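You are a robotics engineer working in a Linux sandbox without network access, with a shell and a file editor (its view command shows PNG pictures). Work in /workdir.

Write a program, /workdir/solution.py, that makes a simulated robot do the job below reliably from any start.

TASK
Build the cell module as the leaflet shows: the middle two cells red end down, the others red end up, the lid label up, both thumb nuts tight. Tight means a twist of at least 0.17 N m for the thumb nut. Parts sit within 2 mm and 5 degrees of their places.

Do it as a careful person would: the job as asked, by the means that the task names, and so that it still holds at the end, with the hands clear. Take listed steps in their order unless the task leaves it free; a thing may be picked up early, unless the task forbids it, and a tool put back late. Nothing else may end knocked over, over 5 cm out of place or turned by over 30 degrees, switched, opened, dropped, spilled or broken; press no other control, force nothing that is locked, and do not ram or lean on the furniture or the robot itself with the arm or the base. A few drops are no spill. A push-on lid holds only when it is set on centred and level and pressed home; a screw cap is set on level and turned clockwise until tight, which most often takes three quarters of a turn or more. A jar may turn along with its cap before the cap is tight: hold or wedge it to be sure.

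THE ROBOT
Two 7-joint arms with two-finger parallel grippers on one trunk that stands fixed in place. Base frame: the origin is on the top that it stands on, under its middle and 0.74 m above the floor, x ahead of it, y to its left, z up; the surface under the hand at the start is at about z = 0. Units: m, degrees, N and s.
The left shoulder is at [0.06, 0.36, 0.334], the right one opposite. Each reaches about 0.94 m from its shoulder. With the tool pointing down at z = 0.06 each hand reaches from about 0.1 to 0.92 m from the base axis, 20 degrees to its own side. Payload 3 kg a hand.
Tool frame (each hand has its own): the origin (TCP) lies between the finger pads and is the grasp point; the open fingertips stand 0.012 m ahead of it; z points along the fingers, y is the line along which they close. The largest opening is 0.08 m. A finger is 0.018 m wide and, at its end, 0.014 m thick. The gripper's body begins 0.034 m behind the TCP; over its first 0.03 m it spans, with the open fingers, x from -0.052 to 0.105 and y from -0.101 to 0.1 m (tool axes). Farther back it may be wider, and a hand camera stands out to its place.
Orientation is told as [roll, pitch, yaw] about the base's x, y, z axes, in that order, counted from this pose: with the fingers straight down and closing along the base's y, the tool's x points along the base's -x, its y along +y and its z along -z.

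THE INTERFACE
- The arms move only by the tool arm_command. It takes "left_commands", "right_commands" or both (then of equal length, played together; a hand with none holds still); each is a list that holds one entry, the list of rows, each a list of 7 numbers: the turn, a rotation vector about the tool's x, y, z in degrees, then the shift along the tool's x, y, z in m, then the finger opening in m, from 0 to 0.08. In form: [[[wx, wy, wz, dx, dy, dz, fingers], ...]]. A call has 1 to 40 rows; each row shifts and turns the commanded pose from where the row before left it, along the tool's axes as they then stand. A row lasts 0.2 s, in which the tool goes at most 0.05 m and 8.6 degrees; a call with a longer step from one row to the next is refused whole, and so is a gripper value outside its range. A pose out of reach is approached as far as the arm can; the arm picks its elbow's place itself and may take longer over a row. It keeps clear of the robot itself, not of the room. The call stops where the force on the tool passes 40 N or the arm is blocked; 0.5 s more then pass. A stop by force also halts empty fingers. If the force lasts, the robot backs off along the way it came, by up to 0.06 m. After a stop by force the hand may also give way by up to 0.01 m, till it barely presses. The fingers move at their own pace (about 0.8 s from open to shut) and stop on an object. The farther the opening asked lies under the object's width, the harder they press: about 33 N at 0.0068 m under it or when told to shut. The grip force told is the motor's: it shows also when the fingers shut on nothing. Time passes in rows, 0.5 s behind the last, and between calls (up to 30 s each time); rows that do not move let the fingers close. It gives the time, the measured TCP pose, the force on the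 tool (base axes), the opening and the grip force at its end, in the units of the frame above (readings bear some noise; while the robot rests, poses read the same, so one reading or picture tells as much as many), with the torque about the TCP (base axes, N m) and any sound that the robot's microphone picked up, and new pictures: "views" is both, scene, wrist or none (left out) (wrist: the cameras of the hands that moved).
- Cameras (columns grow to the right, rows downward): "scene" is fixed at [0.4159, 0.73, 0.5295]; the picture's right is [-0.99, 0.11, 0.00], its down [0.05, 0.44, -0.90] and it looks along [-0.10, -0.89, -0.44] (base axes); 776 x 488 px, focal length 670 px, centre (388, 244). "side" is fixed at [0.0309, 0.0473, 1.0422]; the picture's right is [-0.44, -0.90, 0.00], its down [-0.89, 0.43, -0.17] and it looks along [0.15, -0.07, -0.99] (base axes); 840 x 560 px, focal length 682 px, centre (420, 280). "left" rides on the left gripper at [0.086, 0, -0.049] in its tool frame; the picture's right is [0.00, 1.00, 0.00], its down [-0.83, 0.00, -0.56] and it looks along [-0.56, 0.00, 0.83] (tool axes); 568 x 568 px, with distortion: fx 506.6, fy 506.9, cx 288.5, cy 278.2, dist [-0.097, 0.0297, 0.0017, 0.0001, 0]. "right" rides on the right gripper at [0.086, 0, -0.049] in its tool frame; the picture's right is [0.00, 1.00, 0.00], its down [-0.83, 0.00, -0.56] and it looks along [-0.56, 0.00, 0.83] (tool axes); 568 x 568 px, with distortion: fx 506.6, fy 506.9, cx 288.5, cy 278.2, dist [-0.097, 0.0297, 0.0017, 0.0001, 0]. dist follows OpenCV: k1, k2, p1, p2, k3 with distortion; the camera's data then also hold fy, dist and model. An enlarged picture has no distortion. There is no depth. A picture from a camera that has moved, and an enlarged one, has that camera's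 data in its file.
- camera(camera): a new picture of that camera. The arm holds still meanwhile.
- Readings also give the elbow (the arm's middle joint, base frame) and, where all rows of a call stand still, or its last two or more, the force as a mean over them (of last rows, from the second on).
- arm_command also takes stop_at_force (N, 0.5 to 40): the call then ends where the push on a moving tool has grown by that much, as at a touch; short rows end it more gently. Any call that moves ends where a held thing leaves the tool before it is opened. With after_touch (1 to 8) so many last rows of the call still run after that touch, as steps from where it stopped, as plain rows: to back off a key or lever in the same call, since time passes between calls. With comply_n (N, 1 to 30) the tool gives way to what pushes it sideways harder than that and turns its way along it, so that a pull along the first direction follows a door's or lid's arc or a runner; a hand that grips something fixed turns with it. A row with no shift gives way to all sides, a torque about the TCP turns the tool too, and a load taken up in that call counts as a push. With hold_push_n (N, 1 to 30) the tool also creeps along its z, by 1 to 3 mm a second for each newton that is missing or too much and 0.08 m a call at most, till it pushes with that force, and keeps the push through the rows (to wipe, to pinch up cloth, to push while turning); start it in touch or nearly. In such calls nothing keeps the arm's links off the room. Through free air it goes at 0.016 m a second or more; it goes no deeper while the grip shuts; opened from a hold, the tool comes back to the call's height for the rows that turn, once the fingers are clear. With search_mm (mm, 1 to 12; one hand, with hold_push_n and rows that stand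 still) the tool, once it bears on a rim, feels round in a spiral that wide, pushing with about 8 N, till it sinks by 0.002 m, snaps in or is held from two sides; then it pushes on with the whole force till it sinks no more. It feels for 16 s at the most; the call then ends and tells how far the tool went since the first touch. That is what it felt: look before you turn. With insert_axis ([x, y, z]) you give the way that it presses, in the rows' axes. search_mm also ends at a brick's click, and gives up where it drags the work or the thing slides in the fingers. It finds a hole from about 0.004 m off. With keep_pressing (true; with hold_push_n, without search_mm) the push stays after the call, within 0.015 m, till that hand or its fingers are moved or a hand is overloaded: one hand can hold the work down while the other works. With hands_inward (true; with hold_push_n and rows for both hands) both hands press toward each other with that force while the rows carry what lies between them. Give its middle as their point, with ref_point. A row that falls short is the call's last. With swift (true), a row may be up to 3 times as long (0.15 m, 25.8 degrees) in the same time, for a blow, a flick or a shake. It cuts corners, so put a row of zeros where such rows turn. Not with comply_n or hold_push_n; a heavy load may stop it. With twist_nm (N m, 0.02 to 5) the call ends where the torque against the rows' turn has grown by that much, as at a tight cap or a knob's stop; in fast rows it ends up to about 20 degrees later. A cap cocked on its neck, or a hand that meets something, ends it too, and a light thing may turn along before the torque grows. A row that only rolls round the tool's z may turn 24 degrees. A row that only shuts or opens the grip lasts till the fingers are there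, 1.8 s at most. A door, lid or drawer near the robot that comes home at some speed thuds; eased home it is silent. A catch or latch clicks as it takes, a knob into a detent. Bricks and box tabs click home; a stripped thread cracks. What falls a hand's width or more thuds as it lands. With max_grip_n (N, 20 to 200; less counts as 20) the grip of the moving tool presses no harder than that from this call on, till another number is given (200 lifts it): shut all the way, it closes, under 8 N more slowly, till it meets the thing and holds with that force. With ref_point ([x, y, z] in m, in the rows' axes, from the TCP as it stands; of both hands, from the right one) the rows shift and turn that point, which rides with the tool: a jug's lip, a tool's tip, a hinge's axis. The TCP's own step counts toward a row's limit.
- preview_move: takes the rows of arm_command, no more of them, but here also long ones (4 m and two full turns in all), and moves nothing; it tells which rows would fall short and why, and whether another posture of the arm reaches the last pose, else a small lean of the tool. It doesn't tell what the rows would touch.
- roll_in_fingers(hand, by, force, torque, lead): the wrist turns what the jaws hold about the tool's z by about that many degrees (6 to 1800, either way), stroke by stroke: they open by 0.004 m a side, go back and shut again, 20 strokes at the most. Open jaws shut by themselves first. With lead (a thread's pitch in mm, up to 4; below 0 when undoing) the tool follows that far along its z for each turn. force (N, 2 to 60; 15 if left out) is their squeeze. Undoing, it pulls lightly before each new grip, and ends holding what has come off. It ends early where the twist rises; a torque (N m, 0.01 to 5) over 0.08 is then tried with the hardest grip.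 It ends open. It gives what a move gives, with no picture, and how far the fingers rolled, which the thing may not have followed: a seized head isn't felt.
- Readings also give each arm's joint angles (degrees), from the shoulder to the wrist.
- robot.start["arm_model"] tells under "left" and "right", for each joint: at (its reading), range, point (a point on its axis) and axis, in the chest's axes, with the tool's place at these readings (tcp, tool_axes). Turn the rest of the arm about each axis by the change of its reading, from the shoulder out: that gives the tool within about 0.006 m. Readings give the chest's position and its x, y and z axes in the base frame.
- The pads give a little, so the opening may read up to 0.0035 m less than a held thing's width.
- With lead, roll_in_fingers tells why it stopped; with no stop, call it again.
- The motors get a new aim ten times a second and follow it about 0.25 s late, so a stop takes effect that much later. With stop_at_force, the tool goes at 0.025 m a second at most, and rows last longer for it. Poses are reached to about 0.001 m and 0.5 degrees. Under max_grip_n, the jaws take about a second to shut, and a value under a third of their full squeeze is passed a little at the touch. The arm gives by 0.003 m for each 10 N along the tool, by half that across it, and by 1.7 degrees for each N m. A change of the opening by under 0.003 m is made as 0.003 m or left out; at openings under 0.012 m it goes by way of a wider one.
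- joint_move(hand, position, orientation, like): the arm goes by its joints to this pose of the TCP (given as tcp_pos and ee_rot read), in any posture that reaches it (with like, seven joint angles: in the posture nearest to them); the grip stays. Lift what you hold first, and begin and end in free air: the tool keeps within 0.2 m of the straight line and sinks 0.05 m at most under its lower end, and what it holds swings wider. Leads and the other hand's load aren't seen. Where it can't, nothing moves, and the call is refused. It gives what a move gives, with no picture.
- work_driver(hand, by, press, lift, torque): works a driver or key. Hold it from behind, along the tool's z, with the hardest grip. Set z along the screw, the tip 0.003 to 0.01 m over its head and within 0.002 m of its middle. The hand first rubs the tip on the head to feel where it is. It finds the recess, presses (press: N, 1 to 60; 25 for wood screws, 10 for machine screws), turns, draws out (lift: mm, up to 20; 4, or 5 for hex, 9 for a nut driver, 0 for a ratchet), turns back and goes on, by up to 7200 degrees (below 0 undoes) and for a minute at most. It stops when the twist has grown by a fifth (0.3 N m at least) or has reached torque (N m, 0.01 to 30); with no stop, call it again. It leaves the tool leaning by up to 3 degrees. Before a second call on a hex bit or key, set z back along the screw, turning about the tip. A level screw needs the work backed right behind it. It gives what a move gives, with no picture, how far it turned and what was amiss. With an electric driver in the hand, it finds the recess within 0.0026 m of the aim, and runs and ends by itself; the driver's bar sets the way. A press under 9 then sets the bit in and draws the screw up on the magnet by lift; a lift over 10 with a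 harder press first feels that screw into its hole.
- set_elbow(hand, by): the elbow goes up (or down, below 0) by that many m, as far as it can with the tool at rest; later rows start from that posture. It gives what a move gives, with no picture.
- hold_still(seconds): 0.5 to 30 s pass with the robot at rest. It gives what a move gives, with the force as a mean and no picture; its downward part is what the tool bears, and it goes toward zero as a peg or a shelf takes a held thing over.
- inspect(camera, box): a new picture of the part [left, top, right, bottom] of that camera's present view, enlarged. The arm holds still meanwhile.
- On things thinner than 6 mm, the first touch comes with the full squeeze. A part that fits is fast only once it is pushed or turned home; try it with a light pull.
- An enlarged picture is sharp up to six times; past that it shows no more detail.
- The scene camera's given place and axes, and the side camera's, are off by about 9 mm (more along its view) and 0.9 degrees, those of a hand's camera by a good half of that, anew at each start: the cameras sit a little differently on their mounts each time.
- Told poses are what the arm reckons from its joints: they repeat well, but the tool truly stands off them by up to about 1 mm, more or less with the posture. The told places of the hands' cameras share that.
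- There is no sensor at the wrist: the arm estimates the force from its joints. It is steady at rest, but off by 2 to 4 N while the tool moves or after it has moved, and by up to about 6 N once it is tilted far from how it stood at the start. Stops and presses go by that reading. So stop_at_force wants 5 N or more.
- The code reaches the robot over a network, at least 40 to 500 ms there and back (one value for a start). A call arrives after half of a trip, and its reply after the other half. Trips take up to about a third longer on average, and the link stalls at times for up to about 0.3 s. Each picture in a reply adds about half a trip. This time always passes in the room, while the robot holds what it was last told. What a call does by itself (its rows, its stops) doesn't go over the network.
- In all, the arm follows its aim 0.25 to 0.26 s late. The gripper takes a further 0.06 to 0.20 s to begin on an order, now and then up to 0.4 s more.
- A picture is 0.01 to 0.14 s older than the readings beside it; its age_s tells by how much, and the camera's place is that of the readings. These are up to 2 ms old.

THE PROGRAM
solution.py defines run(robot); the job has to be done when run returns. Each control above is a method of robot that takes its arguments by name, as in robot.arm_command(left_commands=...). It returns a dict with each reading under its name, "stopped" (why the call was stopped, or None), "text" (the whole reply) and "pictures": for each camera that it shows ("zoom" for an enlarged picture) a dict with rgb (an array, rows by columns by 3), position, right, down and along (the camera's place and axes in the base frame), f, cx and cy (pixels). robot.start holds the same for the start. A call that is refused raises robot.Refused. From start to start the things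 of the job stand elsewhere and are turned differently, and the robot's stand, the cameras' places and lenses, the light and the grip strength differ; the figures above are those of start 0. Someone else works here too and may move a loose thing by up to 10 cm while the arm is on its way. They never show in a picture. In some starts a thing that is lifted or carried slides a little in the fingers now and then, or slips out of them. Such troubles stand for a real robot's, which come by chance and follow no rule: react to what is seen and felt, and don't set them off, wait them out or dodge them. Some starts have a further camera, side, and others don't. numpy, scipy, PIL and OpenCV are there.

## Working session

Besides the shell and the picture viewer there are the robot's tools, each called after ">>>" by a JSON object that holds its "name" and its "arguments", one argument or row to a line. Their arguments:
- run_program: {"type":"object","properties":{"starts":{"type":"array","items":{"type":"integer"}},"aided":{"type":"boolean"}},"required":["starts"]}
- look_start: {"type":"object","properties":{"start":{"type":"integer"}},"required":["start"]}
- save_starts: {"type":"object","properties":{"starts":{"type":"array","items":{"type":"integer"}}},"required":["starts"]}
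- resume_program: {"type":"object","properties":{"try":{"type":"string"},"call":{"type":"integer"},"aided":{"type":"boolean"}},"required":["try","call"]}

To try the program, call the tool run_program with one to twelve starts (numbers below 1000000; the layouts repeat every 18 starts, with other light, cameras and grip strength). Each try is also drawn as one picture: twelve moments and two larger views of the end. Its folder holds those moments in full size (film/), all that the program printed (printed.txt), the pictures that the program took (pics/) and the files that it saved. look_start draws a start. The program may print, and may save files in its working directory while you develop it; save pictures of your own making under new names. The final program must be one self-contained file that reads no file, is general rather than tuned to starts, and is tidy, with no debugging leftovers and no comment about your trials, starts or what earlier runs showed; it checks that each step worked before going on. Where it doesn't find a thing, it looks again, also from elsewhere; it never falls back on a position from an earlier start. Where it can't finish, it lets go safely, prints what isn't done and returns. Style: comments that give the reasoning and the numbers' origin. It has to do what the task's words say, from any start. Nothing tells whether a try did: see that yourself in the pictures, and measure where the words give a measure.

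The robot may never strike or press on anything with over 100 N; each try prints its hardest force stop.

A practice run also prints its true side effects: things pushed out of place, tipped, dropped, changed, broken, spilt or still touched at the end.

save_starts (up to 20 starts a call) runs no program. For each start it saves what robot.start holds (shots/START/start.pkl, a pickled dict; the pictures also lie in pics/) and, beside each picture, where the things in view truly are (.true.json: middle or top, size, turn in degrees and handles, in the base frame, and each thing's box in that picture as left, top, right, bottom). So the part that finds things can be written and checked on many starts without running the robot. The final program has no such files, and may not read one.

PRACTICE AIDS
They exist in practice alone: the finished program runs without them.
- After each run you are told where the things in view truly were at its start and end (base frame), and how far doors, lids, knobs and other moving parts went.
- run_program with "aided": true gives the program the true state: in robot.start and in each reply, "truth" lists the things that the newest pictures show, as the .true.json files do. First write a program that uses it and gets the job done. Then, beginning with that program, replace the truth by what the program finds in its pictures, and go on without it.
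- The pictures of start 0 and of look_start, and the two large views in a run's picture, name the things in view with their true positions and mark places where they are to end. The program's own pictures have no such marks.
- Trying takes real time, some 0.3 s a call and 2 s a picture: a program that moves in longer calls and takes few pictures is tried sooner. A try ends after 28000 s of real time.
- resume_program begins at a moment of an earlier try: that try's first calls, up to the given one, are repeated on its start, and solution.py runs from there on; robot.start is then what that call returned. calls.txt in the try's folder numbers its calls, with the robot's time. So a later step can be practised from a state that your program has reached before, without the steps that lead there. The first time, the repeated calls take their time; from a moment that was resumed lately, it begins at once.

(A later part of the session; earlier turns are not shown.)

```bash
cd /workdir; cat src/p4_scene.py src/p5_rig.py
```

```text
# ---------------------------------------------------------------- what lies where

LYING = turn(1, np.pi / 2)
# How each kind can rest on a surface: its axes, its origin's height, and the headings to try.
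# Whether a nut is upside down shows only close up, in the fingers.
RESTS = {"cell": [(np.eye(3), 0.035, [0]), (FLIP, 0.035, [0]), (LYING, 0.0105, range(0, 360, 15))],
         "nut": [(np.eye(3), 0, [0]), (FLIP, 0.013, []), (LYING, 0.012, range(0, 360, 30))],
         "plate": [(np.eye(3), 0, range(0, 180, 15))],
         "lid": [(np.eye(3), 0, range(0, 180, 15))],
         "case": [(np.eye(3), 0, range(-90, 90, 15))]}
RESTING = np.array([0.005, 0.005, 0.0003, 1e-4, 1e-4, 5 * DEG])      # a resting thing only slides and spins
HOLE_FLOOR = 0.006       # cells in the block stand this much higher


def spun(thing, angle):
    return thing.at(pose(thing.place, turn(2, angle) @ thing.frame[:3, :3]))


def at_rest(kind, frame, error):
    """How a thing that is let go at a pose comes to lie on the table."""
    axes, height, _ = min(RESTS[kind.name], key=lambda rest: abs(rest[0][2, 2] - frame[2, 2]))
    yaw = np.arctan2(*frame[1::-1, 2]) if axes is LYING else heading(frame)
    return Thing(kind, pose((*frame[:2, 3], height), turn(2, yaw) @ axes), error)


def case_with(seats):
    return reduce(lambda kind, seat: kind.carrying(seat.kind, seat.now), seats, CASE)


def make_robot(arms):
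    """The robot's fixed parts, which hide some of the table: the trunk's foot and the arms' columns."""
    kind = Kind("robot", GREY)
    kind.barrel(0, 0, 47, 0, 60, GREY)
    kind.body(-10, 0, 175, 65, 55, 97, GREY)
    for arm in arms.values():
        x, y, _ = arm.foot / MM
        kind.barrel(x, y, 75, 0, 330, GREY)
        kind.body(x - 75, y, 160, 190, 0, 90, GREY)
    return Thing(kind, np.eye(4))


class UnseenRoom:
    """What is allowed for before the first look round: a leaflet anywhere ahead, and walls as near as
    they can be, which is just beyond the arms as they stand or the room that they need to turn in."""

    def __init__(self, rig):
        spheres = [arm.spheres(rig.joints(hand), finger_spheres(0.08)) for hand, arm in rig.arms.items()]
        far = max(0.62, *((centres[:, 0] + radii).max() for centres, radii, _ in spheres))
        wide = max(0.51, *((np.abs(centres[:, 1]) + radii).max() for centres, radii, _ in spheres))
        right = max(0.51, (spheres[1][1] - spheres[1][0][:, 1]).max())
        self.solids = [box((0.3, -3, -1), (3, 3, 0.29)), box((far, -3, -1), (3, 3, 3)),
                       box((-3, -3, -1), (3, -right, 3)), box((-3, wide, -1), (3, 3, 3))]


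class Room:
    """The table's open part, and what stands round it: leaflets and walls. Mapped in cells of 1 cm."""
    CORNER, CELLS, STEP = np.array([-0.3, -1.4, 0.0]), (130, 260, 50), 0.01

    def __init__(self, views, things=()):
        x, y, z = (low + self.STEP * np.arange(count) for low, count in zip(self.CORNER, self.CELLS))
        points = np.stack(np.meshgrid(x, y, [0], indexing="ij"), -1)[:, :, 0]
        bare = np.zeros(points.shape[:2], np.uint8)
        for view in views:
            pixels = view.project(points)
            shown = view.shows(pixels) & ((points - view.eye) @ view.camera[:3, 2] > 0)
            u, v = pixels[shown].astype(int).T
            bare[shown] |= cv2.erode((view.colours == WOOD).astype(np.uint8), np.ones((5, 5)))[v, u]
        for thing in things:      # what hides the table next to a leaflet is not to be taken for part of it
            bare[thing.distance(points.reshape(-1, 3)).reshape(bare.shape) < 0.015] = 1
        bare = cv2.morphologyEx(bare, cv2.MORPH_OPEN, np.ones((3, 3)))
        # No part hides a square of 15 cm, so what does is a leaflet, a wall or the table's end.
        hidden = cv2.morphologyEx(1 - bare, cv2.MORPH_OPEN, np.ones((15, 15)))
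        self.open = cv2.dilate(hidden, np.ones((5, 5))) * (1 - bare) == 0
        # The leaflets are 0.265 high and lean away from the robot by 30 degrees; take 0.28 and 27.
        ahead = ~self.open & (x > 0.25)[:, None]
        height = np.minimum(0.28, (np.cumsum(ahead, 0) - 0.5) * self.STEP / np.tan(27 * DEG)) * ahead
        height = cv2.dilate(height, np.ones((1, 5)))      # one that stands askew also leans sideways
        self.field = distance_transform_edt(z >= height[..., None]) * self.STEP - 0.008

        def table_end(places, shown):
            """Where most rows of the map that reach farthest leave the table."""
            ends = np.where(shown, places, -np.inf).max(1)
            return np.median(ends[ends > ends.max() - 0.08])

        # A wall is taken to stand wherever the table ends, or is lost from sight, ahead and at the sides.
        self.solids = [self, box((table_end(x, bare.T), -3, -1), (3, 3, 3), 0.012),
                       box((-3, -3, -1), (3, -table_end(-y, bare), 3), 0.012),
                       box((-3, table_end(y, bare), -1), (3, 3, 3), 0.012)]
        self.points = points[cv2.erode(self.open.astype(np.uint8), np.ones((9, 9))) > 0]

    def is_open(self, point):
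        i, j = np.round((point[:2] - self.CORNER[:2]) / self.STEP).astype(int)
        return 0 <= i < self.CELLS[0] and 0 <= j < self.CELLS[1] and self.open[i, j]

    def distance(self, points):
        return map_coordinates(self.field, ((points - self.CORNER) / self.STEP).T, order=1, mode="nearest")


class Scene:
    """The loose things, kept up to date from each new picture."""

    def __init__(self, arms, room):
        self.robot, self.room, self.things = make_robot(arms), room, []
        self.kinds = [CASE, LID, PLATE, CELL, NUT]      # those that are looked for
        self.bearing = 0.0       # the case's last heading: its ends look alike, but are filled in turn

    def build_up(self, *states):
        """From now on the case carries the parts of a list of seats; in doubt, of one of two, the likelier first."""
        self.kinds = [*map(case_with, states), LID, PLATE, CELL, NUT]
        for case in self.all("case"):
            case.kind = self.kinds[0]

    def all(self, name):
        return sorted((thing for thing in self.things if thing.kind.name == name), key=lambda thing: -thing.trust)

    def beside(self, thing, held=None):
        return [other for other in (self.robot, held, *self.things) if other is not None and other is not thing]

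    @contextlib.contextmanager
    def without(self, thing, *instead):
        things = self.things
        self.things = [other for other in things if other is not thing] + list(instead)
        yield
        self.things = things

    def settled(self, thing):
        """A thing at the height that it rests at: on the table, or in the block if it is a cell that stands there."""
        thing = at_rest(thing.kind, thing.frame, thing.error)
        for block in self.all("block") if is_upright_cell(thing) else []:
            if (np.abs(thing.seen_from(block.frame).place[:2]) < (0.07, 0.043)).all():
                thing.frame = raised(thing.frame, HOLE_FLOOR)
        return thing

    def home_in(self, view, thing, others, reach):
        """Closes in on a thing from a guess: by its colours first, by its edges last."""
        turns = not spins_freely(thing)
        best = view.match(thing, others, reach)
        for angle in (8 * DEG, 4 * DEG, 2 * DEG):
            reach = max(reach / 3, 0.002)
            guess = self.settled(best.thing)
            best = max((view.match(spun(guess, a), others, reach) for a in ((0, -angle, angle) if turns else (0,))),
                       key=lambda match: match.score)
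        if best.score < 0.3:
            return best
        thing, support = refine([view], best.thing, others, RESTING)
        return replace(view.match(thing, others), support=support)

    def update(self, view, held=None, colours=(GREY, ORANGE, GREEN, BRASS)):
        """Follows the known things that should show in this view, then looks for new ones."""
        for case in self.all("case")[:1]:
            self.bearing = heading(case.frame)
        for thing in sorted(self.things, key=lambda thing: np.linalg.norm(thing.place - view.eye)):
            others = self.beside(thing, held)
            if thing.kind is BLOCK or view.match(thing, others).seen < 0.6:
                continue
            found = self.home_in(view, thing, others, min(0.02, 0.004 + 2 * thing.error))
            if found.seen > 0.5 and believable(found):
                self.adopt(thing, found, view)
            elif view.match(thing, others).seen > 0.8:
                self.things.remove(thing)
        for colour in colours:
            self.discover(view, [kind for kind in self.kinds if kind.colour == colour], held)
        self.follow_block(view, held)

    def adopt(self, thing, found, view):
        # A place is good to about 1.5 % of the distance that it was seen from; of a part, to less.
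        error = 0.015 * np.linalg.norm(thing.place - view.eye) / found.seen ** 2
        if error < 1.3 * thing.error or np.linalg.norm(found.thing.place - thing.place) > error + thing.error:
            thing.frame, thing.error = found.thing.frame, error
        thing.trust += found.score * found.support

    def discover(self, view, kinds, held):
        """Tries the kinds on each patch of their colour that no known thing accounts for."""
        left = cv2.medianBlur((view.colours == kinds[0].colour).astype(np.uint8), 3)[::2, ::2].copy()

        def strike(things):
            v, u = np.nonzero(left)
            if len(u):
                rays = view.rays(2 * np.c_[u, v])
                left[v, u] = np.isinf(view.depth(rays, things, 0.003)) & (rays[:, 2] < -0.2)

        strike([thing for thing in self.beside(None, held) if thing.kind is not BLOCK])
        width = cv2.distanceTransform(np.pad(left, 1), cv2.DIST_L2, 5)[1:-1, 1:-1]
        v, u = np.nonzero((width > 1.5) & (width == cv2.dilate(width, np.ones((9, 9)))))
        for k in np.argsort(-width[v, u]):
            pixel = 2 * np.array([u[k], v[k]])
            spot = view.ground(pixel, 0.02)[0]
            half_width = 2 * width[v[k], u[k]] / view.scale(spot)
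            if (not left[v[k], u[k]] or not 0.004 < half_width < 0.055 or view.scale(spot) < 650
                    or not self.room.is_open(spot)):
                continue
            cv2.circle(left, (int(u[k]), int(v[k])), int(2 * width[v[k], u[k]]), 0, -1)
            others, trials = self.beside(None, held), []
            for kind in kinds:
                for axes, height, headings in RESTS[kind.name]:
                    middle = height + kind.corners[:, 2].mean() * 0.5
                    place = (*view.ground(pixel, middle)[0, :2], height)
                    yaws = np.array(headings) * DEG + self.bearing * (kind.name == "case")
                    guesses = [Thing(kind, pose(place, turn(2, yaw) @ axes)) for yaw in yaws]
                    rough = max((view.match(guess, others, 0.7 * kind.radius) for guess in guesses),
                                key=lambda match: match.score, default=None)
                    if rough and rough.score > 0.35 and rough.on_table > 0.2:
                        trials.append(self.home_in(view, rough.thing, others, 0.01))
            best = max(trials, key=lambda match: match.score * match.support, default=None)
            if (best and best.score > 0.62 and best.support > 0.3 and best.on_table > 0.4
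                    and best.seen > (0.5 if best.score * best.support > 0.5 else 0.7)):
                self.adopt(best.thing, best, view)
                self.things.append(best.thing)
                strike([best.thing])

    def follow_block(self, view, held):
        """The block has the table's colour, so it is told by the cells in its holes and by its edges."""
        cells = [thing for thing in self.things if is_upright_cell(thing)]
        block = next(iter(self.all("block")), None)
        others, guesses = self.beside(block, held), [block] if block else []
        if len(cells) > 1:
            holes, places = np.c_[np.array(HOLES) * MM, np.zeros(6)], np.array([(*c.place[:2], 0) for c in cells])
            frames = np.array([pose(places[a], turn(2, np.arctan2(*(places[b] - places[a])[1::-1])))
                               @ inv(pose(p, turn(2, np.arctan2(*(q - p)[1::-1]))))
                               for a, b in itertools.combinations(range(len(cells)), 2)
                               for p, q in itertools.permutations(holes, 2)])
            misses = cdist(apply(frames, holes).reshape(-1, 3), places).reshape(len(frames), 6, -1).min(1)
            filled = np.maximum(0, 1 - (misses / 0.012) ** 2).sum(1)
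            for k in np.argsort(-filled)[:12]:
                if filled[k] > max(1.5, filled.max() - 0.5):
                    guesses.append(Thing(BLOCK, frames[k]))
        fits = [refine([view], guess, others, RESTING, reaches=(8, 5, 3, 2)) for guess in guesses
                if view.shows(view.project(guess.place), 20)]
        found, support = max(fits, key=lambda fit: fit[1], default=(None, 0))
        if support > 0.35:
            if not block:
                self.things.append(block := found)
            self.adopt(block, Match(found, 1, 1, 1, support), view)


def believable(match):
    return match.score > 0.5 and match.support > 0.2


# ---------------------------------------------------------------- driving the robot

class Setback(Exception):
    """A step did not work out; the caller looks again and decides anew."""


class NoWay(Setback):
    """The robot refused a move, and stayed where it was."""


class Cramped(Setback):
    """The arm's own control keeps farther off the robot's body than was planned for."""


LIGHT_GRIP, FULL_GRIP = 20, 200      # N: the least and the most that the grip can be limited to


class Rig:
    """The robot's controls in terms of poses. Each hand's commanded pose is tracked in aim."""

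    def __init__(self, robot):
        self.robot, self.now = robot, robot.start
        self.arms = {hand: Arm(hand, robot.start) for hand in HANDS}
        self.aim = {hand: self.tool(hand) for hand in HANDS}
        self.opening = dict.fromkeys(HANDS, 0.08)

    def tool(self, hand):
        axes = Rotation.from_euler("xyz", self.now[hand + "_ee_rot"], degrees=True).as_matrix()
        return pose(self.now[hand + "_tcp_pos"], axes @ FINGERS_DOWN)

    def joints(self, hand):
        return self.arms[hand].joints(self.now[hand + "_joint angles"])

    def width(self, hand):
        return self.now[hand + "_opening"]

    def is_at(self, hand, q):
        return np.abs(self.joints(hand) - q).max() < 1.5 * DEG

    def is_near(self, hand, postures):
        """A nearly stretched arm settles a few degrees from the posture asked for, at the same pose."""
        return (np.abs(self.joints(hand) - postures).max(-1) < 6 * DEG).any()

    def rest(self):
        self.now = self.robot.hold_still(seconds=0.5)

    def picture(self, hand):
        self.rest()
        return self.robot.camera(camera=hand)["pictures"][hand]

    def rows(self, hand, poses):
        """One row, of 0.2 s, for each pose; and where they end."""
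        at, rows = self.aim[hand], []
        for goal in poses:
            # Rows are taken to 0.1 mm, so each one also makes up for the rounding of the one before.
            step = inv(at) @ goal
            twist, shift = Rotation.from_matrix(step[:3, :3]).as_rotvec(degrees=True).round(1), step[:3, 3].round(4)
            at = at @ nudge(np.r_[shift, twist * DEG])
            rows.append(np.r_[twist, shift, self.opening[hand]].tolist())
        return rows, at

    def reaches(self, hand, poses):
        """Whether the arm's own control would let the tool through some poses."""
        return "fall short" not in self.robot.preview_move(**{hand + "_commands": [self.rows(hand, poses)[0]]})["text"]

    def play(self, hand, poses, **options):
        """Takes the tool through some poses. Returns why it didn't get there, if it didn't."""
        rows, at = self.rows(hand, poses)
        for first in range(0, len(rows), 40):
            try:
                self.now = self.robot.arm_command(**{hand + "_commands": [rows[first:first + 40]]}, **options)
            except self.robot.Refused as refusal:
                self.aim[hand] = self.tool(hand)
                raise NoWay(f"a move was refused: {refusal}") from None
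            if self.now["stopped"]:
                break
        fault = self.now["stopped"] or (None if alike(self.tool(hand), at, 0.012, 4 * DEG) else "it fell short")
        self.aim[hand] = self.tool(hand) if fault or "commanded pose is now" in self.now["text"] else at
        return fault

    def glide(self, hand, *goals, speed=0.12, **options):
        legs = [between(a, b, 0.2 * speed, 8 * DEG)[1:] for a, b in zip([self.aim[hand], *goals], goals)]
        return self.play(hand, np.concatenate(legs), **options)

    def roll(self, hand, angle, feed=0.0):
        """Turns the tool about its z and feeds it along that; such rows may turn by 24 degrees."""
        shares = np.linspace(0, 1, int(abs(angle) / (23 * DEG)) + 2)[1:]
        if fault := self.play(hand, self.aim[hand] @ pose(np.outer(shares, UP * feed), turn(2, shares * angle))):
            raise Cramped(f"a turn was stopped: {fault}")

    def grip(self, hand, opening, force=FULL_GRIP):
        self.opening[hand] = opening
        self.play(hand, [self.aim[hand]], max_grip_n=force)

    def swing(self, hand, path):
        """Moves by the joints through the postures of a path."""
        arm = self.arms[hand]
        for a, b in zip(path, path[1:]):
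            # joint_move leaves the straight joint line if the tool strays or sags, so cut such moves up.
            for parts in range(1, 9):
                tcp = arm.frames(np.linspace(a, b, 8 * parts + 1))[-1][:, :3, 3]
                pieces = [tcp[8 * k:8 * k + 9] for k in range(parts)]
                if all(np.linalg.norm(p - np.linspace(p[0], p[-1], 9), axis=1).max() < 0.15
                       and p[:, 2].min() > min(p[0, 2], p[-1, 2]) - 0.035 for p in pieces):
                    break
            for q in np.linspace(a, b, parts + 1)[1:]:
                goal = arm.frames(q)[-1]
                angles = Rotation.from_matrix(goal[:3, :3] @ FINGERS_DOWN).as_euler("xyz", degrees=True)
                try:
                    reply = self.robot.joint_move(hand=hand, position=goal[:3, 3].tolist(),
                                                  orientation=angles.tolist(), like=arm.reading(q).tolist())
                except self.robot.Refused as refusal:
                    raise NoWay(f"a move was refused: {refusal}") from None
                self.now, self.aim[hand] = reply, goal
                if reply["stopped"]:
                    self.rest()
                    self.aim[hand] = self.tool(hand)
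                    raise Setback(f"a move was stopped: {reply['stopped']}")
```

```bash
cd /workdir; cat src/p6_plan.py
```

```text
# ---------------------------------------------------------------- choosing grasps and postures

@dataclass(eq=False)
class Seat:
    """Where a part belongs in the case's frame, and heights above that: those to bring it down to,
    the best first, and the one under which it has surely found its way and may be let go."""
    name: str
    kind: Kind
    frame: np.ndarray
    drops: tuple
    clear_at: float
    turned: float = 0.0      # of a nut: how far it has been screwed on

    @property
    def now(self):
        """Where the part should be by now."""
        return raised(self.frame, THREAD * max(0, 1 - self.turned / DOWN) * (self.kind is NUT))


PITCH, THREAD = 0.001, 0.006      # a nut takes the thread 6 mm above the lid and sinks 1 mm a turn
DOWN = 2 * np.pi * THREAD / PITCH


def leaflet_seats():
    """The seats in the leaflet's order.

    A cell is let go 18 mm deep in its pocket, 40 mm deep itself, since the fingers must stay above its
    neighbours. One that jams because it is held askew slides home by itself from 6 mm deep on.
    """
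    cells = [Seat(f"cell {k + 1}", CELL, pose(np.array([x, y, 38.5]) * MM, FLIP if x == 0 else np.eye(3)),
                  (0.022, 0.03), 0.0335) for k, (x, y) in enumerate(POCKETS)]
    slabs = [Seat(f"the {kind.name}", kind, pose(UP * z), (0.0,), 0.003) for kind, z in ((PLATE, 0.0735), (LID, 0.0815))]
    nuts = [Seat(f"nut {k + 1}", NUT, pose((x * MM, 0, 0.0935)), (THREAD,), THREAD + 0.0017)
            for k, x in enumerate(POST_X)]
    return cells + slabs + nuts


@dataclass
class Stand:
    """A way to work at one spot: tool poses from aloft down to the work, and both arms' postures."""
    hand: str
    tools: np.ndarray
    q: np.ndarray
    park: np.ndarray
    opening: float
    cost: float
    sweep: float = 0.0       # how far the tool can then turn clockwise

    @property
    def work(self):
        return self.tools[-1]


OTHER = dict(zip(HANDS, HANDS[::-1]))
# An idle arm folds up over its foot. If the other one has to reach round it, it turns away or stands up.
PARKS = np.array([[a, -30, 0, -100, 0, 70, 45] for a in (0, 25, -25)]
                 + [[a, -20, 0, -35, 0, 90, 45] for a in (0, 45, -45, 90, -90)]) * DEG
# A lean of the tool costs accuracy, so it is used only where the upright tool doesn't fit.
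LEANS = np.array([0, 10, -10, 20, -20, 30, 40, 50]) * DEG
# A nut that has fallen over is taken at one lean and put down at the other, as far as the table lets the
# hand lean. It then settles a quarter turn on: from its head onto its rim, from its rim onto its hub.
RIGHTING = np.array([-22, 53]) * DEG
SWEEPS = np.array([270, 180, 120, 75, 48]) * DEG      # strokes for a nut, the longest that fits first


def open_for(kind, narrow=False):
    """The opening that leaves a thing ample room, or just enough: to let go, and in tight spots."""
    return kind.width + (0.007 if narrow else 0.016)


def spins(kind):
    return SPINS if kind.is_round else np.array([0, np.pi])


def low_over(spot, floor, yaw, lean):
    """A tool pose whose fingertips' lower corner stays 2 mm above a floor, twice the arm's own error."""
    return tool_pose((*spot[:2], floor + 0.002 + 0.012 * np.cos(lean) + 0.009 * abs(np.sin(lean))), yaw, lean)


def grasps(thing, seat):
    """Groups of tool poses that take a thing, best first. The poses of a group all give the same hold.

    With no seat, it is only to be slid about. The case is taken by a post, or else by the slab on them.
    """
    kind, place, lengthwise = thing.kind, thing.place, np.arctan2(*thing.frame[1::-1, 2])
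    floor = apply(thing.frame, kind.corners)[:, 2].min() + 0.0735 * (kind.name == "case")
    floor += 0.0005 * (kind is not PLATE)      # only the thin plate needs every bit of the pads

    def along(by, yaws, lean):
        return [low_over(place - by * turn(2, yaw)[:, 0], floor, yaw, lean) for yaw in yaws]

    if is_upright_cell(thing):
        # Taken 7 mm under its top end, it can go deep into a pocket between other cells.
        for back, lean in itertools.product((0, 0.007), np.r_[LEANS, 60 * DEG, 70 * DEG]):
            yield [tool_pose(place + UP * 0.028, yaw, lean) @ pose(-UP * back) for yaw in SPINS]
    elif kind is CELL:
        if seat:
            # A lying cell is taken near the end that is to be on top, with the camera on that side.
            for lean in np.array([-20, -10, 0]) * DEG:
                yield along(0.024, [lengthwise + np.pi * (seat.frame[2, 2] > 0)], lean)
        else:
            for lean, by in itertools.product(np.r_[LEANS, -30 * DEG, 60 * DEG], (0, 0.03, -0.03)):
                yield along(by, [lengthwise, lengthwise + np.pi], lean)
    elif kind is NUT:
        # One that lies on its rim is taken by the wheel, with the camera on the hub's side.
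        on_rim = abs(thing.frame[2, 2]) < 0.5
        for lean in RIGHTING[:1] if seat and thing.frame[2, 2] < 0.5 else LEANS:
            yield along(0.008, [lengthwise + np.pi], lean) if on_rim else along(0, SPINS, lean)
    elif kind.width == CASE.width:
        for lean, x, askew in itertools.product(LEANS, POST_X, SPINS[::2]):
            yield [thing.frame @ tool_pose((x * MM, 0, 0.075), askew, lean)]
    else:
        choices = itertools.product(np.array([0, 15, -15, 30, -30, 42, -42, 48, -48]) * MM, LEANS)
        for by, lean in sorted(choices, key=lambda c: abs(c[0] - 0.002) / 0.015 + abs(c[1]) / (10 * DEG)):
            yield along(by, heading(thing.frame) + spins(kind), lean)


def over_nut(case, seat, yaw):
    """The fingertips stay 5.5 mm above the lid, and have 7.5 mm of the nut's wheel when that is down."""
    return tool_pose((case.frame @ seat.frame)[:3, 3] + UP * 0.0175, yaw)


NO_LOAD = Thing(NUT, pose((0, 0, -0.02)))      # stands in for a load where there is none: it adds no size


def descent(tool, load=NO_LOAD):
    """Tool poses straight down to this one, from where hand and load clear all clutter by 1 cm."""
    shape = np.vstack([HAND_SPHERES, finger_spheres(0.08)])
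    low = (apply(tool, shape[:, :3])[:, 2] - shape[:, 3]).min()
    rise = CLUTTER + 0.01 - min(low, apply(tool @ load.frame, load.kind.corners)[:, 2].min())
    return np.array([raised(tool, by) for by in np.linspace(max(rise, 0.02), 0, int(max(rise, 0) / 0.03) + 2)])


def turning(sweep):
    """What follows a tool pose in a stroke of the wrist."""
    return lambda tool: tool @ pose(axes=turn(2, np.linspace(0, sweep, int(sweep / (15 * DEG)) + 1)[1:]))


def load_spheres(load):
    """Spheres that wrap a thing, in the frame that it is given in."""
    low, high = load.kind.corners[0], load.kind.corners[-1]
    counts = np.ceil((high - low) / 0.025).astype(int)
    cells = [np.linspace(a, b, 2 * n + 1)[1::2] for a, b, n in zip(low, high, counts)]
    centres = apply(load.frame, np.array(list(itertools.product(*cells))))
    return np.c_[centres, np.full(len(centres), 0.013)]


class Chooser:
    """Decides which hand does a step, and how. A load is a thing given in the tool's frame."""

    def __init__(self, rig, scene):
        self.rig, self.scene = rig, scene
        self.barred = []         # stands that didn't work out
        self.caution = 0.0       # kept free round the robot's own body, over and above the usual

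    def planner(self, hand, other_q):
        arms = self.rig.arms
        return Planner(arms[hand], arms[OTHER[hand]], other_q, self.scene.room.solids, self.caution)

    def parks(self, hand, spot):
        """Postures for the other arm while a hand works at a spot; the one that it is in comes first."""
        other = OTHER[hand]
        crowded = np.linalg.norm((spot - self.rig.arms[other].foot)[:2]) < 0.35
        parked = [k for k, park in enumerate(PARKS) if self.rig.is_near(other, park)]
        for k in dict.fromkeys([*parked, *range(len(PARKS) if crowded else 1)]):
            if not k or self.planner(other, PARKS[0]).gap(PARKS[k, None], finger_spheres(0.08), [])[0] > 0.01:
                yield PARKS[k]

    def stand(self, hand, chains, opening, solids, then=None, hasty=False):
        """The best of some descents that the arm can make, or None. With hasty, any that will do.

        then gives the tool poses that must be able to follow a descent's last one.
        """
        fingers, solids = finger_spheres(opening), [table(), *solids]
        barred = [stand.work for stand in self.barred if stand.hand == hand]
        chains = [chain for chain in chains if not any(alike(chain[-1], work, 0.01, 20 * DEG) for work in barred)]
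        for park in self.parks(hand, chains[0][-1, :3, 3]) if chains else []:
            planner, found = self.planner(hand, park), []
            for chain in chains:
                tools = np.concatenate([chain, then(chain[-1])]) if then else chain
                if planner.hand_gap(tools, fingers, solids).min() < 0:
                    continue
                posture = planner.posture(tools, fingers, solids, self.rig.joints(hand))
                if posture:
                    room = planner.hand_gap(tools, fingers, solids[1:]).min()
                    cost = posture[0] + 2 * max(0, 1 - room / 0.012) + 0.5 * (park != PARKS[0]).any()
                    found.append(Stand(hand, chain, posture[1], park, opening, cost))
                    if hasty:
                        break
            if found:
                return min(found, key=lambda stand: stand.cost)
        return None

    def placing(self, hand, load, frame, solids, sweep=0.0, hasty=False):
        """How a hand can bring its load down to a pose, turned in any way that comes to the same."""
        tools = [pose(frame[:3, 3], turn(2, angle) @ frame[:3, :3]) @ inv(load.frame) for angle in spins(load.kind)]
        stand = self.stand(hand, [descent(tool, load) for tool in tools], open_for(load.kind, True), solids,
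                           turning(sweep), hasty)
        return stand and replace(stand, sweep=sweep)

    def righting(self, hand, load, frame, solids):
        """Yields stands to put a fallen nut down near a pose, tipped past the 66 degrees that it falls back from."""
        for yaw in SPINS[::2]:
            tool = tool_pose((*frame[:2, 3], 0.0175), yaw, RIGHTING[1])
            if (tool @ load.frame)[2, 2] > -np.cos(70 * DEG):
                yield self.stand(hand, [descent(tool, load)], open_for(NUT, True), solids)

    def seating(self, hand, load, seat, case, solids, sweeps=SWEEPS, hasty=False):
        """How a hand can bring its load to a seat. A nut needs an upright tool with room to turn."""
        if load.kind is NUT and load.frame[2, 2] > -np.cos(5 * DEG):
            return None
        sweeps = (0,) if load.kind is not NUT else sweeps[-1:] if hasty else sweeps
        for drop, sweep in itertools.product(seat.drops, sweeps):
            stand = self.placing(hand, load, raised(case.frame @ seat.frame, drop), solids, sweep, hasty=hasty)
            if stand:
                return stand
        return None

    def winding(self, hands, case, seat):
        """How a hand can turn a started nut, in strokes as long as there is room for."""
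        chains, solids = [descent(over_nut(case, seat, yaw)) for yaw in SPINS], self.scene.beside(case)[1:]
        for sweep in SWEEPS:
            stands = [self.stand(hand, chains, open_for(NUT, True), solids, turning(sweep)) for hand in hands]
            if any(stands):
                return replace(min(filter(None, stands), key=lambda stand: stand.cost), sweep=sweep)
        return None

    def holds(self, hands, thing, seat):
        """Yields, hold by hold and best first, the stands from which the hands can take a thing so."""
        solids = self.scene.beside(thing)[1:] + [replace(thing, error=0)] * (thing.kind.name == "case")
        for tools in grasps(thing, seat):
            chains = [descent(tool, thing.seen_from(tool)) for tool in tools]
            yield filter(None, (self.stand(hand, chains, open_for(thing.kind), solids)
                                or self.stand(hand, chains, open_for(thing.kind, True), solids) for hand in hands))

    def can_hold(self, hands, thing, seat=None):
        return any(itertools.chain.from_iterable(self.holds(hands, thing, seat)))

    def picking(self, hands, thing, seat, onward, groups=None):
        """How to lift a thing so that onward(hand, load) finds a way on."""
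        for stands in itertools.islice(self.holds(hands, thing, seat), groups):
            found = []
            for stand in stands:
                load = thing.seen_from(stand.work)
                # A slab that is held by an end swings down between the pads.
                after = np.abs(load.place[0]) < 0.036 and onward(stand.hand, load)
                if after:
                    found.append(replace(stand, cost=stand.cost + after.cost))
            if found:
                return min(found, key=lambda stand: stand.cost)
        return None

    def direct(self, hands, thing, seat, case):
        """A pick from which a thing can go straight on to its seat."""
        solids = self.scene.beside(thing)[1:]
        return self.picking(hands, thing, seat,
                            lambda hand, load: self.seating(hand, load, seat, case, solids, hasty=True),
                            groups=None if thing.kind is CELL else 1 if thing.kind is NUT else 14)

    def would_serve(self, thing, frame, serves):
        """Puts a test to the scene as it would be with a thing at another pose."""
        moved = Thing(thing.kind, frame, 0)
        with self.scene.without(thing, moved):
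            return serves(moved)

    def dragging(self, hands, thing, serves):
        """How to move a thing to a pose that serves: a stand, and the thing's way.

        It slides over the table. Only a cell or a nut, which is light, may be lifted over what is in the way.
        """
        solids = self.scene.beside(thing)[1:]
        stands = list(itertools.islice(itertools.chain.from_iterable(self.holds(hands, thing, None)), 8))
        spots = ((frame, self.slides(thing, frame, solids))
                 for frame in itertools.islice(self.free_spots(thing, solids), 200 if stands else 0))
        for frame, slides in itertools.islice((spot for spot in spots if spot[1] or thing.kind.is_round), 30):
            stops = [thing.frame, *([] if slides else [raised(thing.frame, CLUTTER), raised(frame, CLUTTER)]), frame]
            way = np.concatenate([between(a, b)[1:] for a, b in zip(stops, stops[1:])])
            for first in stands:
                load = thing.seen_from(first.work)
                onward = np.concatenate([way @ inv(load.frame), descent(frame @ inv(load.frame), load)[::-1]])
                if stand := self.stand(first.hand, [first.tools], first.opening, solids, lambda _: onward):
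                    break
            if stand and self.would_serve(thing, frame, serves):
                return stand, way
        return None

    def pushing(self, hands, thing, serves):
        """How to push a thing to a pose that serves: a stand behind it, and the tool's shift from there.

        Pushed square on and through its middle by the flat of the shut fingers, it keeps its heading.
        """
        solids = self.scene.beside(thing)[1:]
        for distance, side in itertools.product(np.arange(0.04, 0.2, 0.03), SPINS[::6]):
            ahead = unit(turn(2, side) @ thing.frame[:3, 1] * (1, 1, 0))
            frame = pose(distance * ahead) @ thing.frame
            if not self.slides(thing, frame, solids):
                continue
            # The fingers, 9 to 14 mm thick that way, come down 20 mm behind it and push a little too far.
            back = ((apply(thing.frame, thing.kind.corners) - thing.place) @ ahead).min() - 0.02
            shift, yaws = pose((distance + 0.02) * ahead), np.arctan2(*ahead[1::-1]) + SPINS[::6]
            stands = (self.stand(hand, [descent(low_over(thing.place + back * ahead, 0, yaw, lean)) for yaw in yaws], 0,
                                 solids, lambda tool: np.r_[between(tool, shift @ tool), descent(shift @ tool)[::-1]])
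                      for lean in LEANS for hand in hands)
            if (stand := next(filter(None, stands), None)) and self.would_serve(thing, frame, serves):
                return stand, shift
        return None

    def room_round(self, thing, frames, solids):
        """The room that a thing would have at each of some poses."""
        shape = load_spheres(thing.at(np.eye(4)))
        return least_gap([*solids, self.scene.robot, *self.scene.room.solids], apply(frames, shape[:, :3]), shape[:, 3])

    def slides(self, thing, frame, solids):
        """Whether a thing's straight way over the table to a pose is free."""
        room = self.room_round(thing, between(thing.frame, frame), solids)
        return room.min() >= min(0.004, room[0]) and room[-1] > 0.01 and frame[0, 3] > 0.03

    def free_spots(self, thing, solids):
        """Poses on the bare table, near that of a thing, with room round them; the roomiest first."""
        points = self.scene.room.points[::3] + UP * thing.place[2]
        points = points[(np.linalg.norm(points - thing.place, axis=1) < 0.4) & (points[:, 0] > 0.1)]
        yaws = np.repeat([0] if spins_freely(thing) else np.arange(-150, 181, 30) * DEG, len(points))
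        frames = pose(np.resize(points, (len(yaws), 3)), turn(2, yaws) @ thing.frame[:3, :3])
        # The arms have the most freedom well clear of their own columns and of the trunk.
        columns = [arm.foot for arm in self.rig.arms.values()] + [np.zeros(3)]
        cramped = np.maximum(0, 0.26 - cdist(frames[:, :3, 3], columns).min(1))
        room, chosen = self.room_round(thing, frames, solids), []
        cost = (0.15 * np.linalg.norm(frames[:, :3, 3] - thing.place, axis=1) + 0.01 * np.abs(yaws)
                - np.minimum(room, 0.04) + 0.3 * cramped)
        for k in np.argsort(cost):
            if room[k] > 0.01 and not any(alike(frames[k], frame, 0.035, 40 * DEG) for frame in chosen):
                chosen.append(frames[k])
                yield frames[k]

    def workable(self, hands, case, seats):
        """Whether some hand can serve each seat in its best hold, and turn a nut by half a turn at a time."""
        solids = [thing for thing in self.scene.things if thing.kind.name not in ("case", "cell")]
        for seat in seats:
            part = Thing(seat.kind, seat.frame)
            load = part.seen_from(next(grasps(part, seat))[0])
            if not any(self.seating(hand, load, seat, case, [case, *solids], [np.pi], True) for hand in hands):
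                return False
        return True

    def viewpoint(self, hands, point, distance, yaws, leans=(0, 20 * DEG), upward=0.0):
        """A stand whose camera has a point at some distance, upward (an angle) of the picture's middle."""
        seen = apply(MOUNT, distance * np.array([[0, -np.sin(upward), np.cos(upward)]]))[0]
        for lean in leans:
            tools = [tool_pose(point, yaw, lean) @ pose(-seen) for yaw in yaws]
            found = [self.stand(hand, [tool[None] for tool in tools], 0.08, []) for hand in hands]
            if any(found):
                return min(filter(None, found), key=lambda stand: stand.cost)
        return None
```

```bash
cd /workdir; sed -n 1,370p src/p7_job.py
```

```text
# ---------------------------------------------------------------- the job

class GiveUp(Exception):
    """The job can't be finished."""


# A load can only move in the pads' plane: it slides down, and it swings if it is held off its middle.
HELD = np.array([0.0003, 0.0002, 0.003, 0.2 * DEG, 3 * DEG, 0.2 * DEG])
SEATED = np.array([0.002, 0.002, 0.004, 1 * DEG, 1 * DEG, 2 * DEG])
GIVE = 0.0004      # m for each N along the tool: 0.3 mm by the arm and a little by the pads
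TOUCH = 9      # N: a guarded move ends here, clear of the 2 to 4 N by which the force reading wanders


class Job:
    def __init__(self, robot):
        self.rig = Rig(robot)
        self.lenses = {hand: Lens(robot.start["pictures"][hand]) for hand in HANDS}
        self.scene = Scene(self.rig.arms, UnseenRoom(self.rig))
        self.choose = Chooser(self.rig, self.scene)
        self.seats, self.filled, self.done = leaflet_seats(), [], []
        self.hands = []                      # those whose camera is calibrated
        self.busy, self.load = "right", None
        self.way_in = dict.fromkeys(HANDS, [])      # each arm's last path
        self.origin = np.eye(4)              # where the load was taken from
        self.released = False                # whether a part has left the fingers over the case, and isn't checked yet
        self.good_place = np.eye(4)          # where the case stood when the room round it was last checked
        self.strength = 0.0                  # the force of the last grip on a nut
        self.last_seen = {}                  # for each kind, where to begin a search for it

    # ---- moving

    def travel(self, hand, q):
        """Takes an arm to a posture. If the robot refuses, it tries other ways, then backs out first."""
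        rig = self.rig
        at_tool = finger_spheres(rig.width(hand))
        if self.load and hand == self.busy:
            at_tool = np.vstack([at_tool, load_spheres(self.load)])
        for attempt in range(5):
            if rig.is_at(hand, q):
                return
            planner = self.choose.planner(hand, rig.joints(OTHER[hand]))
            if attempt == 2:
                back = [rig.joints(hand), *self.way_in[hand][-2::-1]]
                if all(planner.gap(np.linspace(a, b, 20), at_tool, [table(0.1)]).min() > -0.01
                       for a, b in zip(back, back[1:])):
                    with contextlib.suppress(NoWay):
                        rig.swing(hand, back)
            if path := planner.route(rig.joints(hand), q, at_tool, attempt in (0, 2)):
                with contextlib.suppress(NoWay):
                    rig.swing(hand, path)
                    self.way_in[hand] = path
                    return
        raise NoWay("no free way was found")

    def go(self, stand):
        """Takes up a stand's first pose. One that turns out to be out of bounds isn't chosen again."""
        hand, other = stand.hand, OTHER[stand.hand]
        try:
            # An arm moves only while the other one is parked.
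            if not self.rig.is_near(other, stand.park):
                if not self.rig.is_near(hand, PARKS):
                    with contextlib.suppress(NoWay):
                        self.travel(hand, PARKS[0])
                self.travel(other, stand.park)
            self.travel(hand, stand.q)
        except Setback:
            self.choose.barred.append(stand)
            raise

    def move(self, hand, *goals, **options):
        fault = self.rig.glide(hand, *goals, **options)
        if fault:
            raise Setback(f"a move was stopped: {fault}")

    def rise(self, hand):
        """Lifts a hand, and what it holds, straight up out of the clutter."""
        load = self.load if self.load and hand == self.busy else NO_LOAD
        top = descent(self.rig.aim[hand], load)[0]
        if top[2, 3] - self.rig.aim[hand][2, 3] > 0.021:
            self.move(hand, top, speed=0.1)

    # ---- looking

    def snap(self, hand):
        picture = self.rig.picture(hand)
        return View(picture, self.rig.tool(hand), self.rig.width(hand), self.lenses[hand])

    def look(self, hand):
        view, held = self.snap(hand), None
        if self.load and hand == self.busy:
            self.check_hold()
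            held = self.see_load(view)
        self.scene.update(view, held)
        return view, held

    def check_hold(self):
        if abs(self.rig.width(self.busy) - self.load.kind.width) > 0.004:
            raise Setback(f"the {self.load.kind.name} is not in the fingers")

    def see_load(self, view):
        """Measures how the load sits in the fingers. One picture can't tell a shift along the line of
        sight, so a change is put down to what its weight can do: a slide down and a swing."""
        load, others = self.load, self.scene.all("case")
        down = unit(np.cross(view.tool[:3, 1], np.cross(-UP, view.tool[:3, 1])))
        pads = pose(view.tool[:3, 3], np.stack([np.cross(view.tool[:3, 1], down), view.tool[:3, 1], down], 1))

        def fit(slide, swing, spread):
            guess = pads @ pose(UP * slide, turn(1, swing)) @ inv(pads) @ view.tool @ load.frame
            held, support = refine([view], Thing(load.kind.held, guess), others, spread, (8, 5, 3, 2), pads)
            return held.frame, support * view.match(load.at(held.frame), others).score ** 2

        if load.kind is NUT and load.frame[2, 2] < -0.9 and view.shows_hub():
            over = pose(UP * 0.013, FLIP)
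            load.frame, self.origin = load.frame @ over, self.origin @ over
        # The edges are only good to some 0.5 mm, so a change has to fit clearly better to be believed.
        frame, worth = fit(0, 0, HELD * (0.1, 1, 0.01, 1, 0.003, 1))
        changes = [([0], HELD * (0.3, 1, 1, 1, 0.003, 1)), (np.arange(-24, 25, 6) * DEG, HELD)]
        if load.kind is NUT:
            del changes[1]      # its weight has no lever to swing it by
        elif load.kind is CELL and abs(load.frame[0, 2]) > np.sin(35 * DEG):
            changes = [([0], HELD * (1, 1, 1, 1, 0.003, 1))]      # seen end on, a cell shows no swing
        for swings, spread in changes:
            if worth < 0.6:
                tries = itertools.product(np.arange(0, 13, 3) * MM, swings)
                other, better = max((fit(*change, spread) for change in tries), key=lambda found: found[1])
                if better > 1.15 * worth + 0.03:
                    frame, worth = other, better
                    load.frame = inv(view.tool) @ frame
        load.trust = worth
        return load.at(view.tool @ load.frame)

    def observe(self, point, distance, yaws=SPINS[::2], leans=(0, 20 * DEG)):
        """Looks at a point, if some hand can. A load in the fingers leaves only the picture's top free."""
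        hands, upward = ([self.busy], 20 * DEG) if self.load else (self.hands, 0)
        with contextlib.suppress(NoWay):
            if stand := self.choose.viewpoint(hands, point, distance * (1.3 if upward else 1), yaws, leans, upward):
                self.go(stand)
                return self.look(stand.hand)[0]
        return None

    def find(self, name, fits=lambda thing: True):
        """The known things of a kind. If there are none, it looks round, from where one was last."""
        def known():
            return [thing for thing in self.scene.all(name) if fits(thing)]

        def looks():
            centre, points = self.last_seen.get(name, self.last_seen["case"]), self.scene.room.points
            points = points[np.linalg.norm(points - self.last_seen["case"], axis=1) < 0.6]
            for distance in (0.36, 0.3, 0.25):
                visited = [centre]
                yield from ((centre, distance), (centre, 0.6 * distance))
                for point in points[np.argsort(np.linalg.norm(points - centre, axis=1))]:
                    if cdist([point], visited).min() > 0.6 * distance:
                        visited.append(point)
                        yield point, distance

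        for spot, distance in looks():
            if known():
                break
            # Each look comes from another side, since things hide one another.
            sides = DICE.choice(SPINS) + SPINS[::2]
            if not self.observe(spot, distance, sides[:6]):
                self.observe(spot, distance, sides[6:])
        if not known():
            raise GiveUp(f"no {name} was found")
        self.last_seen[name] = known()[0].place * (1, 1, 0)
        return known()

    def case(self):
        return self.find("case")[0]

    def see_case(self, view, held):
        """The case as this very view has it, even if only an end of it shows beside the load."""
        known = self.scene.all("case")
        if not known:
            raise Setback("the case is not where it was")
        case = known[0]
        others = self.scene.beside(case, held)
        if view.match(case, others).seen > 0.05:
            found, support = refine([view], self.scene.settled(case), others, RESTING, (10, 6, 4, 3, 2))
            if support < 0.25 or view.match(found, others).score < 0.5:
                self.scene.things.remove(case)
                raise Setback("the case is not where it was")
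            case.frame = found.frame
        return case

    def review_case(self):
        """Measures the case anew, from a side where the hand hides none of it."""
        case = self.case()
        case.error = 0.01
        if view := self.observe(case.place + UP * 0.04, 0.25, DICE.permutation(SPINS)[:12]):
            self.see_case(view, self.load and self.load.at(view.tool @ self.load.frame))

    # ---- getting to know the table

    def survey(self):
        """Each hand looks all round from high up; then the cameras are calibrated and the map is drawn."""
        rig, scene, views = self.rig, self.scene, []
        for hand in HANDS:
            self.move(hand, pose((-0.05, 0, max(0, 0.4 - rig.aim[hand][2, 3]))) @ rig.aim[hand])
        for hand, aside in (("right", 0.03), ("left", -0.16)):
            spot = tool_pose(rig.arms[hand].foot + (0.31, aside, 0.42), 0)
            stand = self.choose.stand(hand, [spot[None]], 0.08, [])
            if not stand:
                raise GiveUp("there is no room to look round")
            own, arm = [], rig.arms[hand]
            # Five pictures, each of some 70 degrees of the table, cover the circle.
            for last in (arm.low[6] + arm.high[6]) / 2 + np.arange(140, -141, -70) * DEG:
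                self.go(replace(stand, q=np.r_[stand.q[:6], last]))
                own.append(self.snap(hand))
            self.lenses[hand].balance(own)
            views += own
        scene.room, scene.things = Room(views), []
        for view in views:
            scene.update(view, colours=(GREY, ORANGE))
        self.hands, self.last_seen["case"] = list(HANDS), np.array([0.25, 0, 0])
        self.case()
        self.hands = []
        for hand in HANDS[::-1]:
            views += self.calibrate(hand, [view for view in views if view.lens is self.lenses[hand]])
        if not self.hands:
            raise Setback("no camera could be calibrated")
        for view in views:
            view.aim()
        scene.room, scene.things = Room(views[:10]), []
        for view in views:
            if any(view.lens is self.lenses[hand] for hand in self.hands):
                scene.update(view)
        scene.room = Room(views[:10], scene.things)
        return True

    def calibrate(self, hand, round_views):
        """Fits a camera's mount to views of one large part from several sides, and gives those views.

        The fit is best where the part stood, so that is put on the tool's axis, where the work will be.
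        The far views from the look round give the lever that fixes the camera's heading.
        """
        scene, lens = self.scene, self.lenses[hand]
        for target in scene.all("case")[:1] + scene.all("plate")[:1] + scene.all("lid")[:1]:
            middle, stands = apply(target.frame, target.kind.corners).mean(0), []
            for side, distance in zip(SPINS[::6], (0.22, 0.28, 0.22, 0.28)):
                on_axis = np.arccos(MOUNT[2, 2]) - np.arcsin(MOUNT[0, 3] / distance)
                yaws = side + SPINS[:3] - SPINS[1]
                stands.append(self.choose.viewpoint([hand], middle, distance, yaws, (0,), on_axis)
                              or self.choose.viewpoint([hand], middle, distance, yaws)
                              or self.choose.viewpoint([hand], middle, 0.34, side + SPINS[:5] - SPINS[2]))
            stands, near = sorted(filter(None, stands), key=lambda stand: stand.q[6]), []
            for stand in stands if len(stands) > 2 else []:
                with contextlib.suppress(NoWay):
                    self.go(stand)
                    near.append(self.snap(hand))
            views, sightings = [], []
            for view in near + [view for view in round_views if view.shows(view.project(middle), 60)]:
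                # An uncalibrated camera misjudges the height too.
                seen = scene.home_in(view, target, [scene.robot], 0.03).thing
                seen, support = refine([view], seen, [scene.robot], SEATED * 4, (12, 8, 5, 3, 2))
                if support > 0.35:
                    views.append(view)
                    sightings.append(seen)
            if len(set(near) & set(views)) > 2 and refine(views, target, [scene.robot], RESTING * (3, 3, 1, 1, 1, 1),
                                                          (2, 3, 2, 2), sightings=sightings)[1] > 0.5:
                self.hands.append(hand)
                return near
            lens.fix = np.zeros(6)
            for view in round_views:
                view.aim()
        return []

    # ---- picking and placing

    def reach_for(self, thing, stand):
        """Brings the fingers down at a thing, as a last look from above has it."""
        rig, hand = self.rig, stand.hand
        planned, self.busy = thing.frame, hand
        self.last_seen[thing.kind.name] = thing.place * (1, 1, 0)
        rig.grip(hand, stand.opening)
        self.go(stand)
        self.look(hand)
        if thing not in self.scene.things or np.linalg.norm(thing.place - planned[:3, 3]) > 0.012:
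            raise Setback(f"the {thing.kind.name} is not where it was")
        tools = descent(thing.frame @ inv(planned) @ stand.work, thing.at(inv(stand.work) @ planned))
        self.check_room(stand, tools, finger_spheres(stand.opening), self.scene.beside(thing)[1:])
        self.move(hand, tools[0])
        # Short rows at the end make a touch of the table a gentle one.
        if rig.glide(hand, *(raised(tools[-1], mm * MM) for mm in (3, 2, 1, 0)), stop_at_force=TOUCH):
            if rig.tool(hand)[2, 3] > tools[-1][2, 3] + 0.003:
                self.choose.barred.append(stand)
                raise Setback(f"the fingers met something on the way to the {thing.kind.name}")
            self.move(hand, raised(rig.aim[hand], 0.001))

    def take(self, thing, stand):
        """Closes the fingers on a thing where it lies."""
        load = thing.seen_from(stand.work)
        self.reach_for(thing, stand)
        self.load, self.origin = load, thing.frame
        self.scene.things.remove(thing)
        self.rig.grip(stand.hand, 0)
        self.check_hold()
        if thing.kind.name != "case" and not spins_freely(thing):
            self.check_taken()

    def check_taken(self):
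        """The fingers square a long thing up, but it may have been moved along them since the last look."""
        view, others = self.snap(self.busy), self.scene.beside(None)
        planned = self.load.at(view.tool @ self.load.frame)
        along = unit(view.tool[:3, 0] * (1, 1, 0))

        def fit(shift, spread):
            found, support = refine([view], planned.at(pose(shift * along) @ planned.frame), others, spread, (8, 5, 3))
            return support * view.match(found, others).score ** 2, found

        best, found = max((fit(shift, RESTING) for shift in np.arange(-0.1, 0.101, 0.005)), key=lambda fit: fit[0])
        self.taken = best, fit(0, RESTING / 10)[0], (found.place - planned.place) @ along
        if np.linalg.norm(found.place - planned.place) > 0.003 and best > 1.5 * fit(0, RESTING / 10)[0] + 0.1:
            self.load = found.seen_from(view.tool)
            self.leave()
            raise Setback(f"the {found.kind.name} is not where it was")

    def pick(self, thing, stand):
        self.take(thing, stand)
        self.rise(stand.hand)
        self.check_hold()

    def drag(self, thing, stand, way):
        """Slides a thing over the table. It stops short, with no harm, if it runs into something."""
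        self.take(thing, stand)
        try:
            self.rig.glide(stand.hand, *way @ inv(self.load.frame), stop_at_force=2 * TOUCH)
        finally:
            self.leave()

    def push(self, thing, stand, shift):
        rig, hand = self.rig, stand.hand
        self.reach_for(thing, stand)
        start, back = rig.aim[hand], pose(-0.008 * unit(shift[:3, 3]))
        rig.glide(hand, shift @ start, stop_at_force=2 * TOUCH)
        self.move(hand, back @ rig.aim[hand])
        thing.frame, thing.error = rig.aim[hand] @ inv(start) @ thing.frame, 0.008
        self.rise(hand)
        self.look(hand)

    def check_room(self, stand, tools, at_tool, things):
        if self.choose.planner(stand.hand, stand.park).hand_gap(tools, at_tool, things).min() < -0.002:
            raise Setback("a closer look shows too little room for the hand")

    def let_go(self, kind):
        self.load = None
        self.rig.grip(self.busy, open_for(kind, True))
        self.rise(self.busy)

    def leave(self):
        """Lets go of a load that rests on something, and looks how it stands."""
        thing = at_rest(self.load.kind, self.rig.tool(self.busy) @ self.load.frame, 0.004)
        self.scene.things.append(self.scene.settled(thing))
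        self.last_seen[thing.kind.name] = thing.place * (1, 1, 0)
        self.let_go(thing.kind)
        self.look(self.busy)

    def fetch(self, seat):
        """Takes a part for a seat. If no hold on it can seat it, it is first moved to where one can."""
        case, choose, hands = self.case(), self.choose, self.hands

        def agrees(thing):
            """1 for a thing that is the right way up, 0 for one on its side, -1 for one upside down."""
            return round(thing.frame[2, 2] * seat.frame[2, 2])

        parts = sorted(self.find(seat.kind.name, lambda thing: (thing.kind is NUT or agrees(thing) >= 0)
                                 and np.linalg.norm(thing.place - case.place) < 0.8), key=agrees, reverse=True)
```

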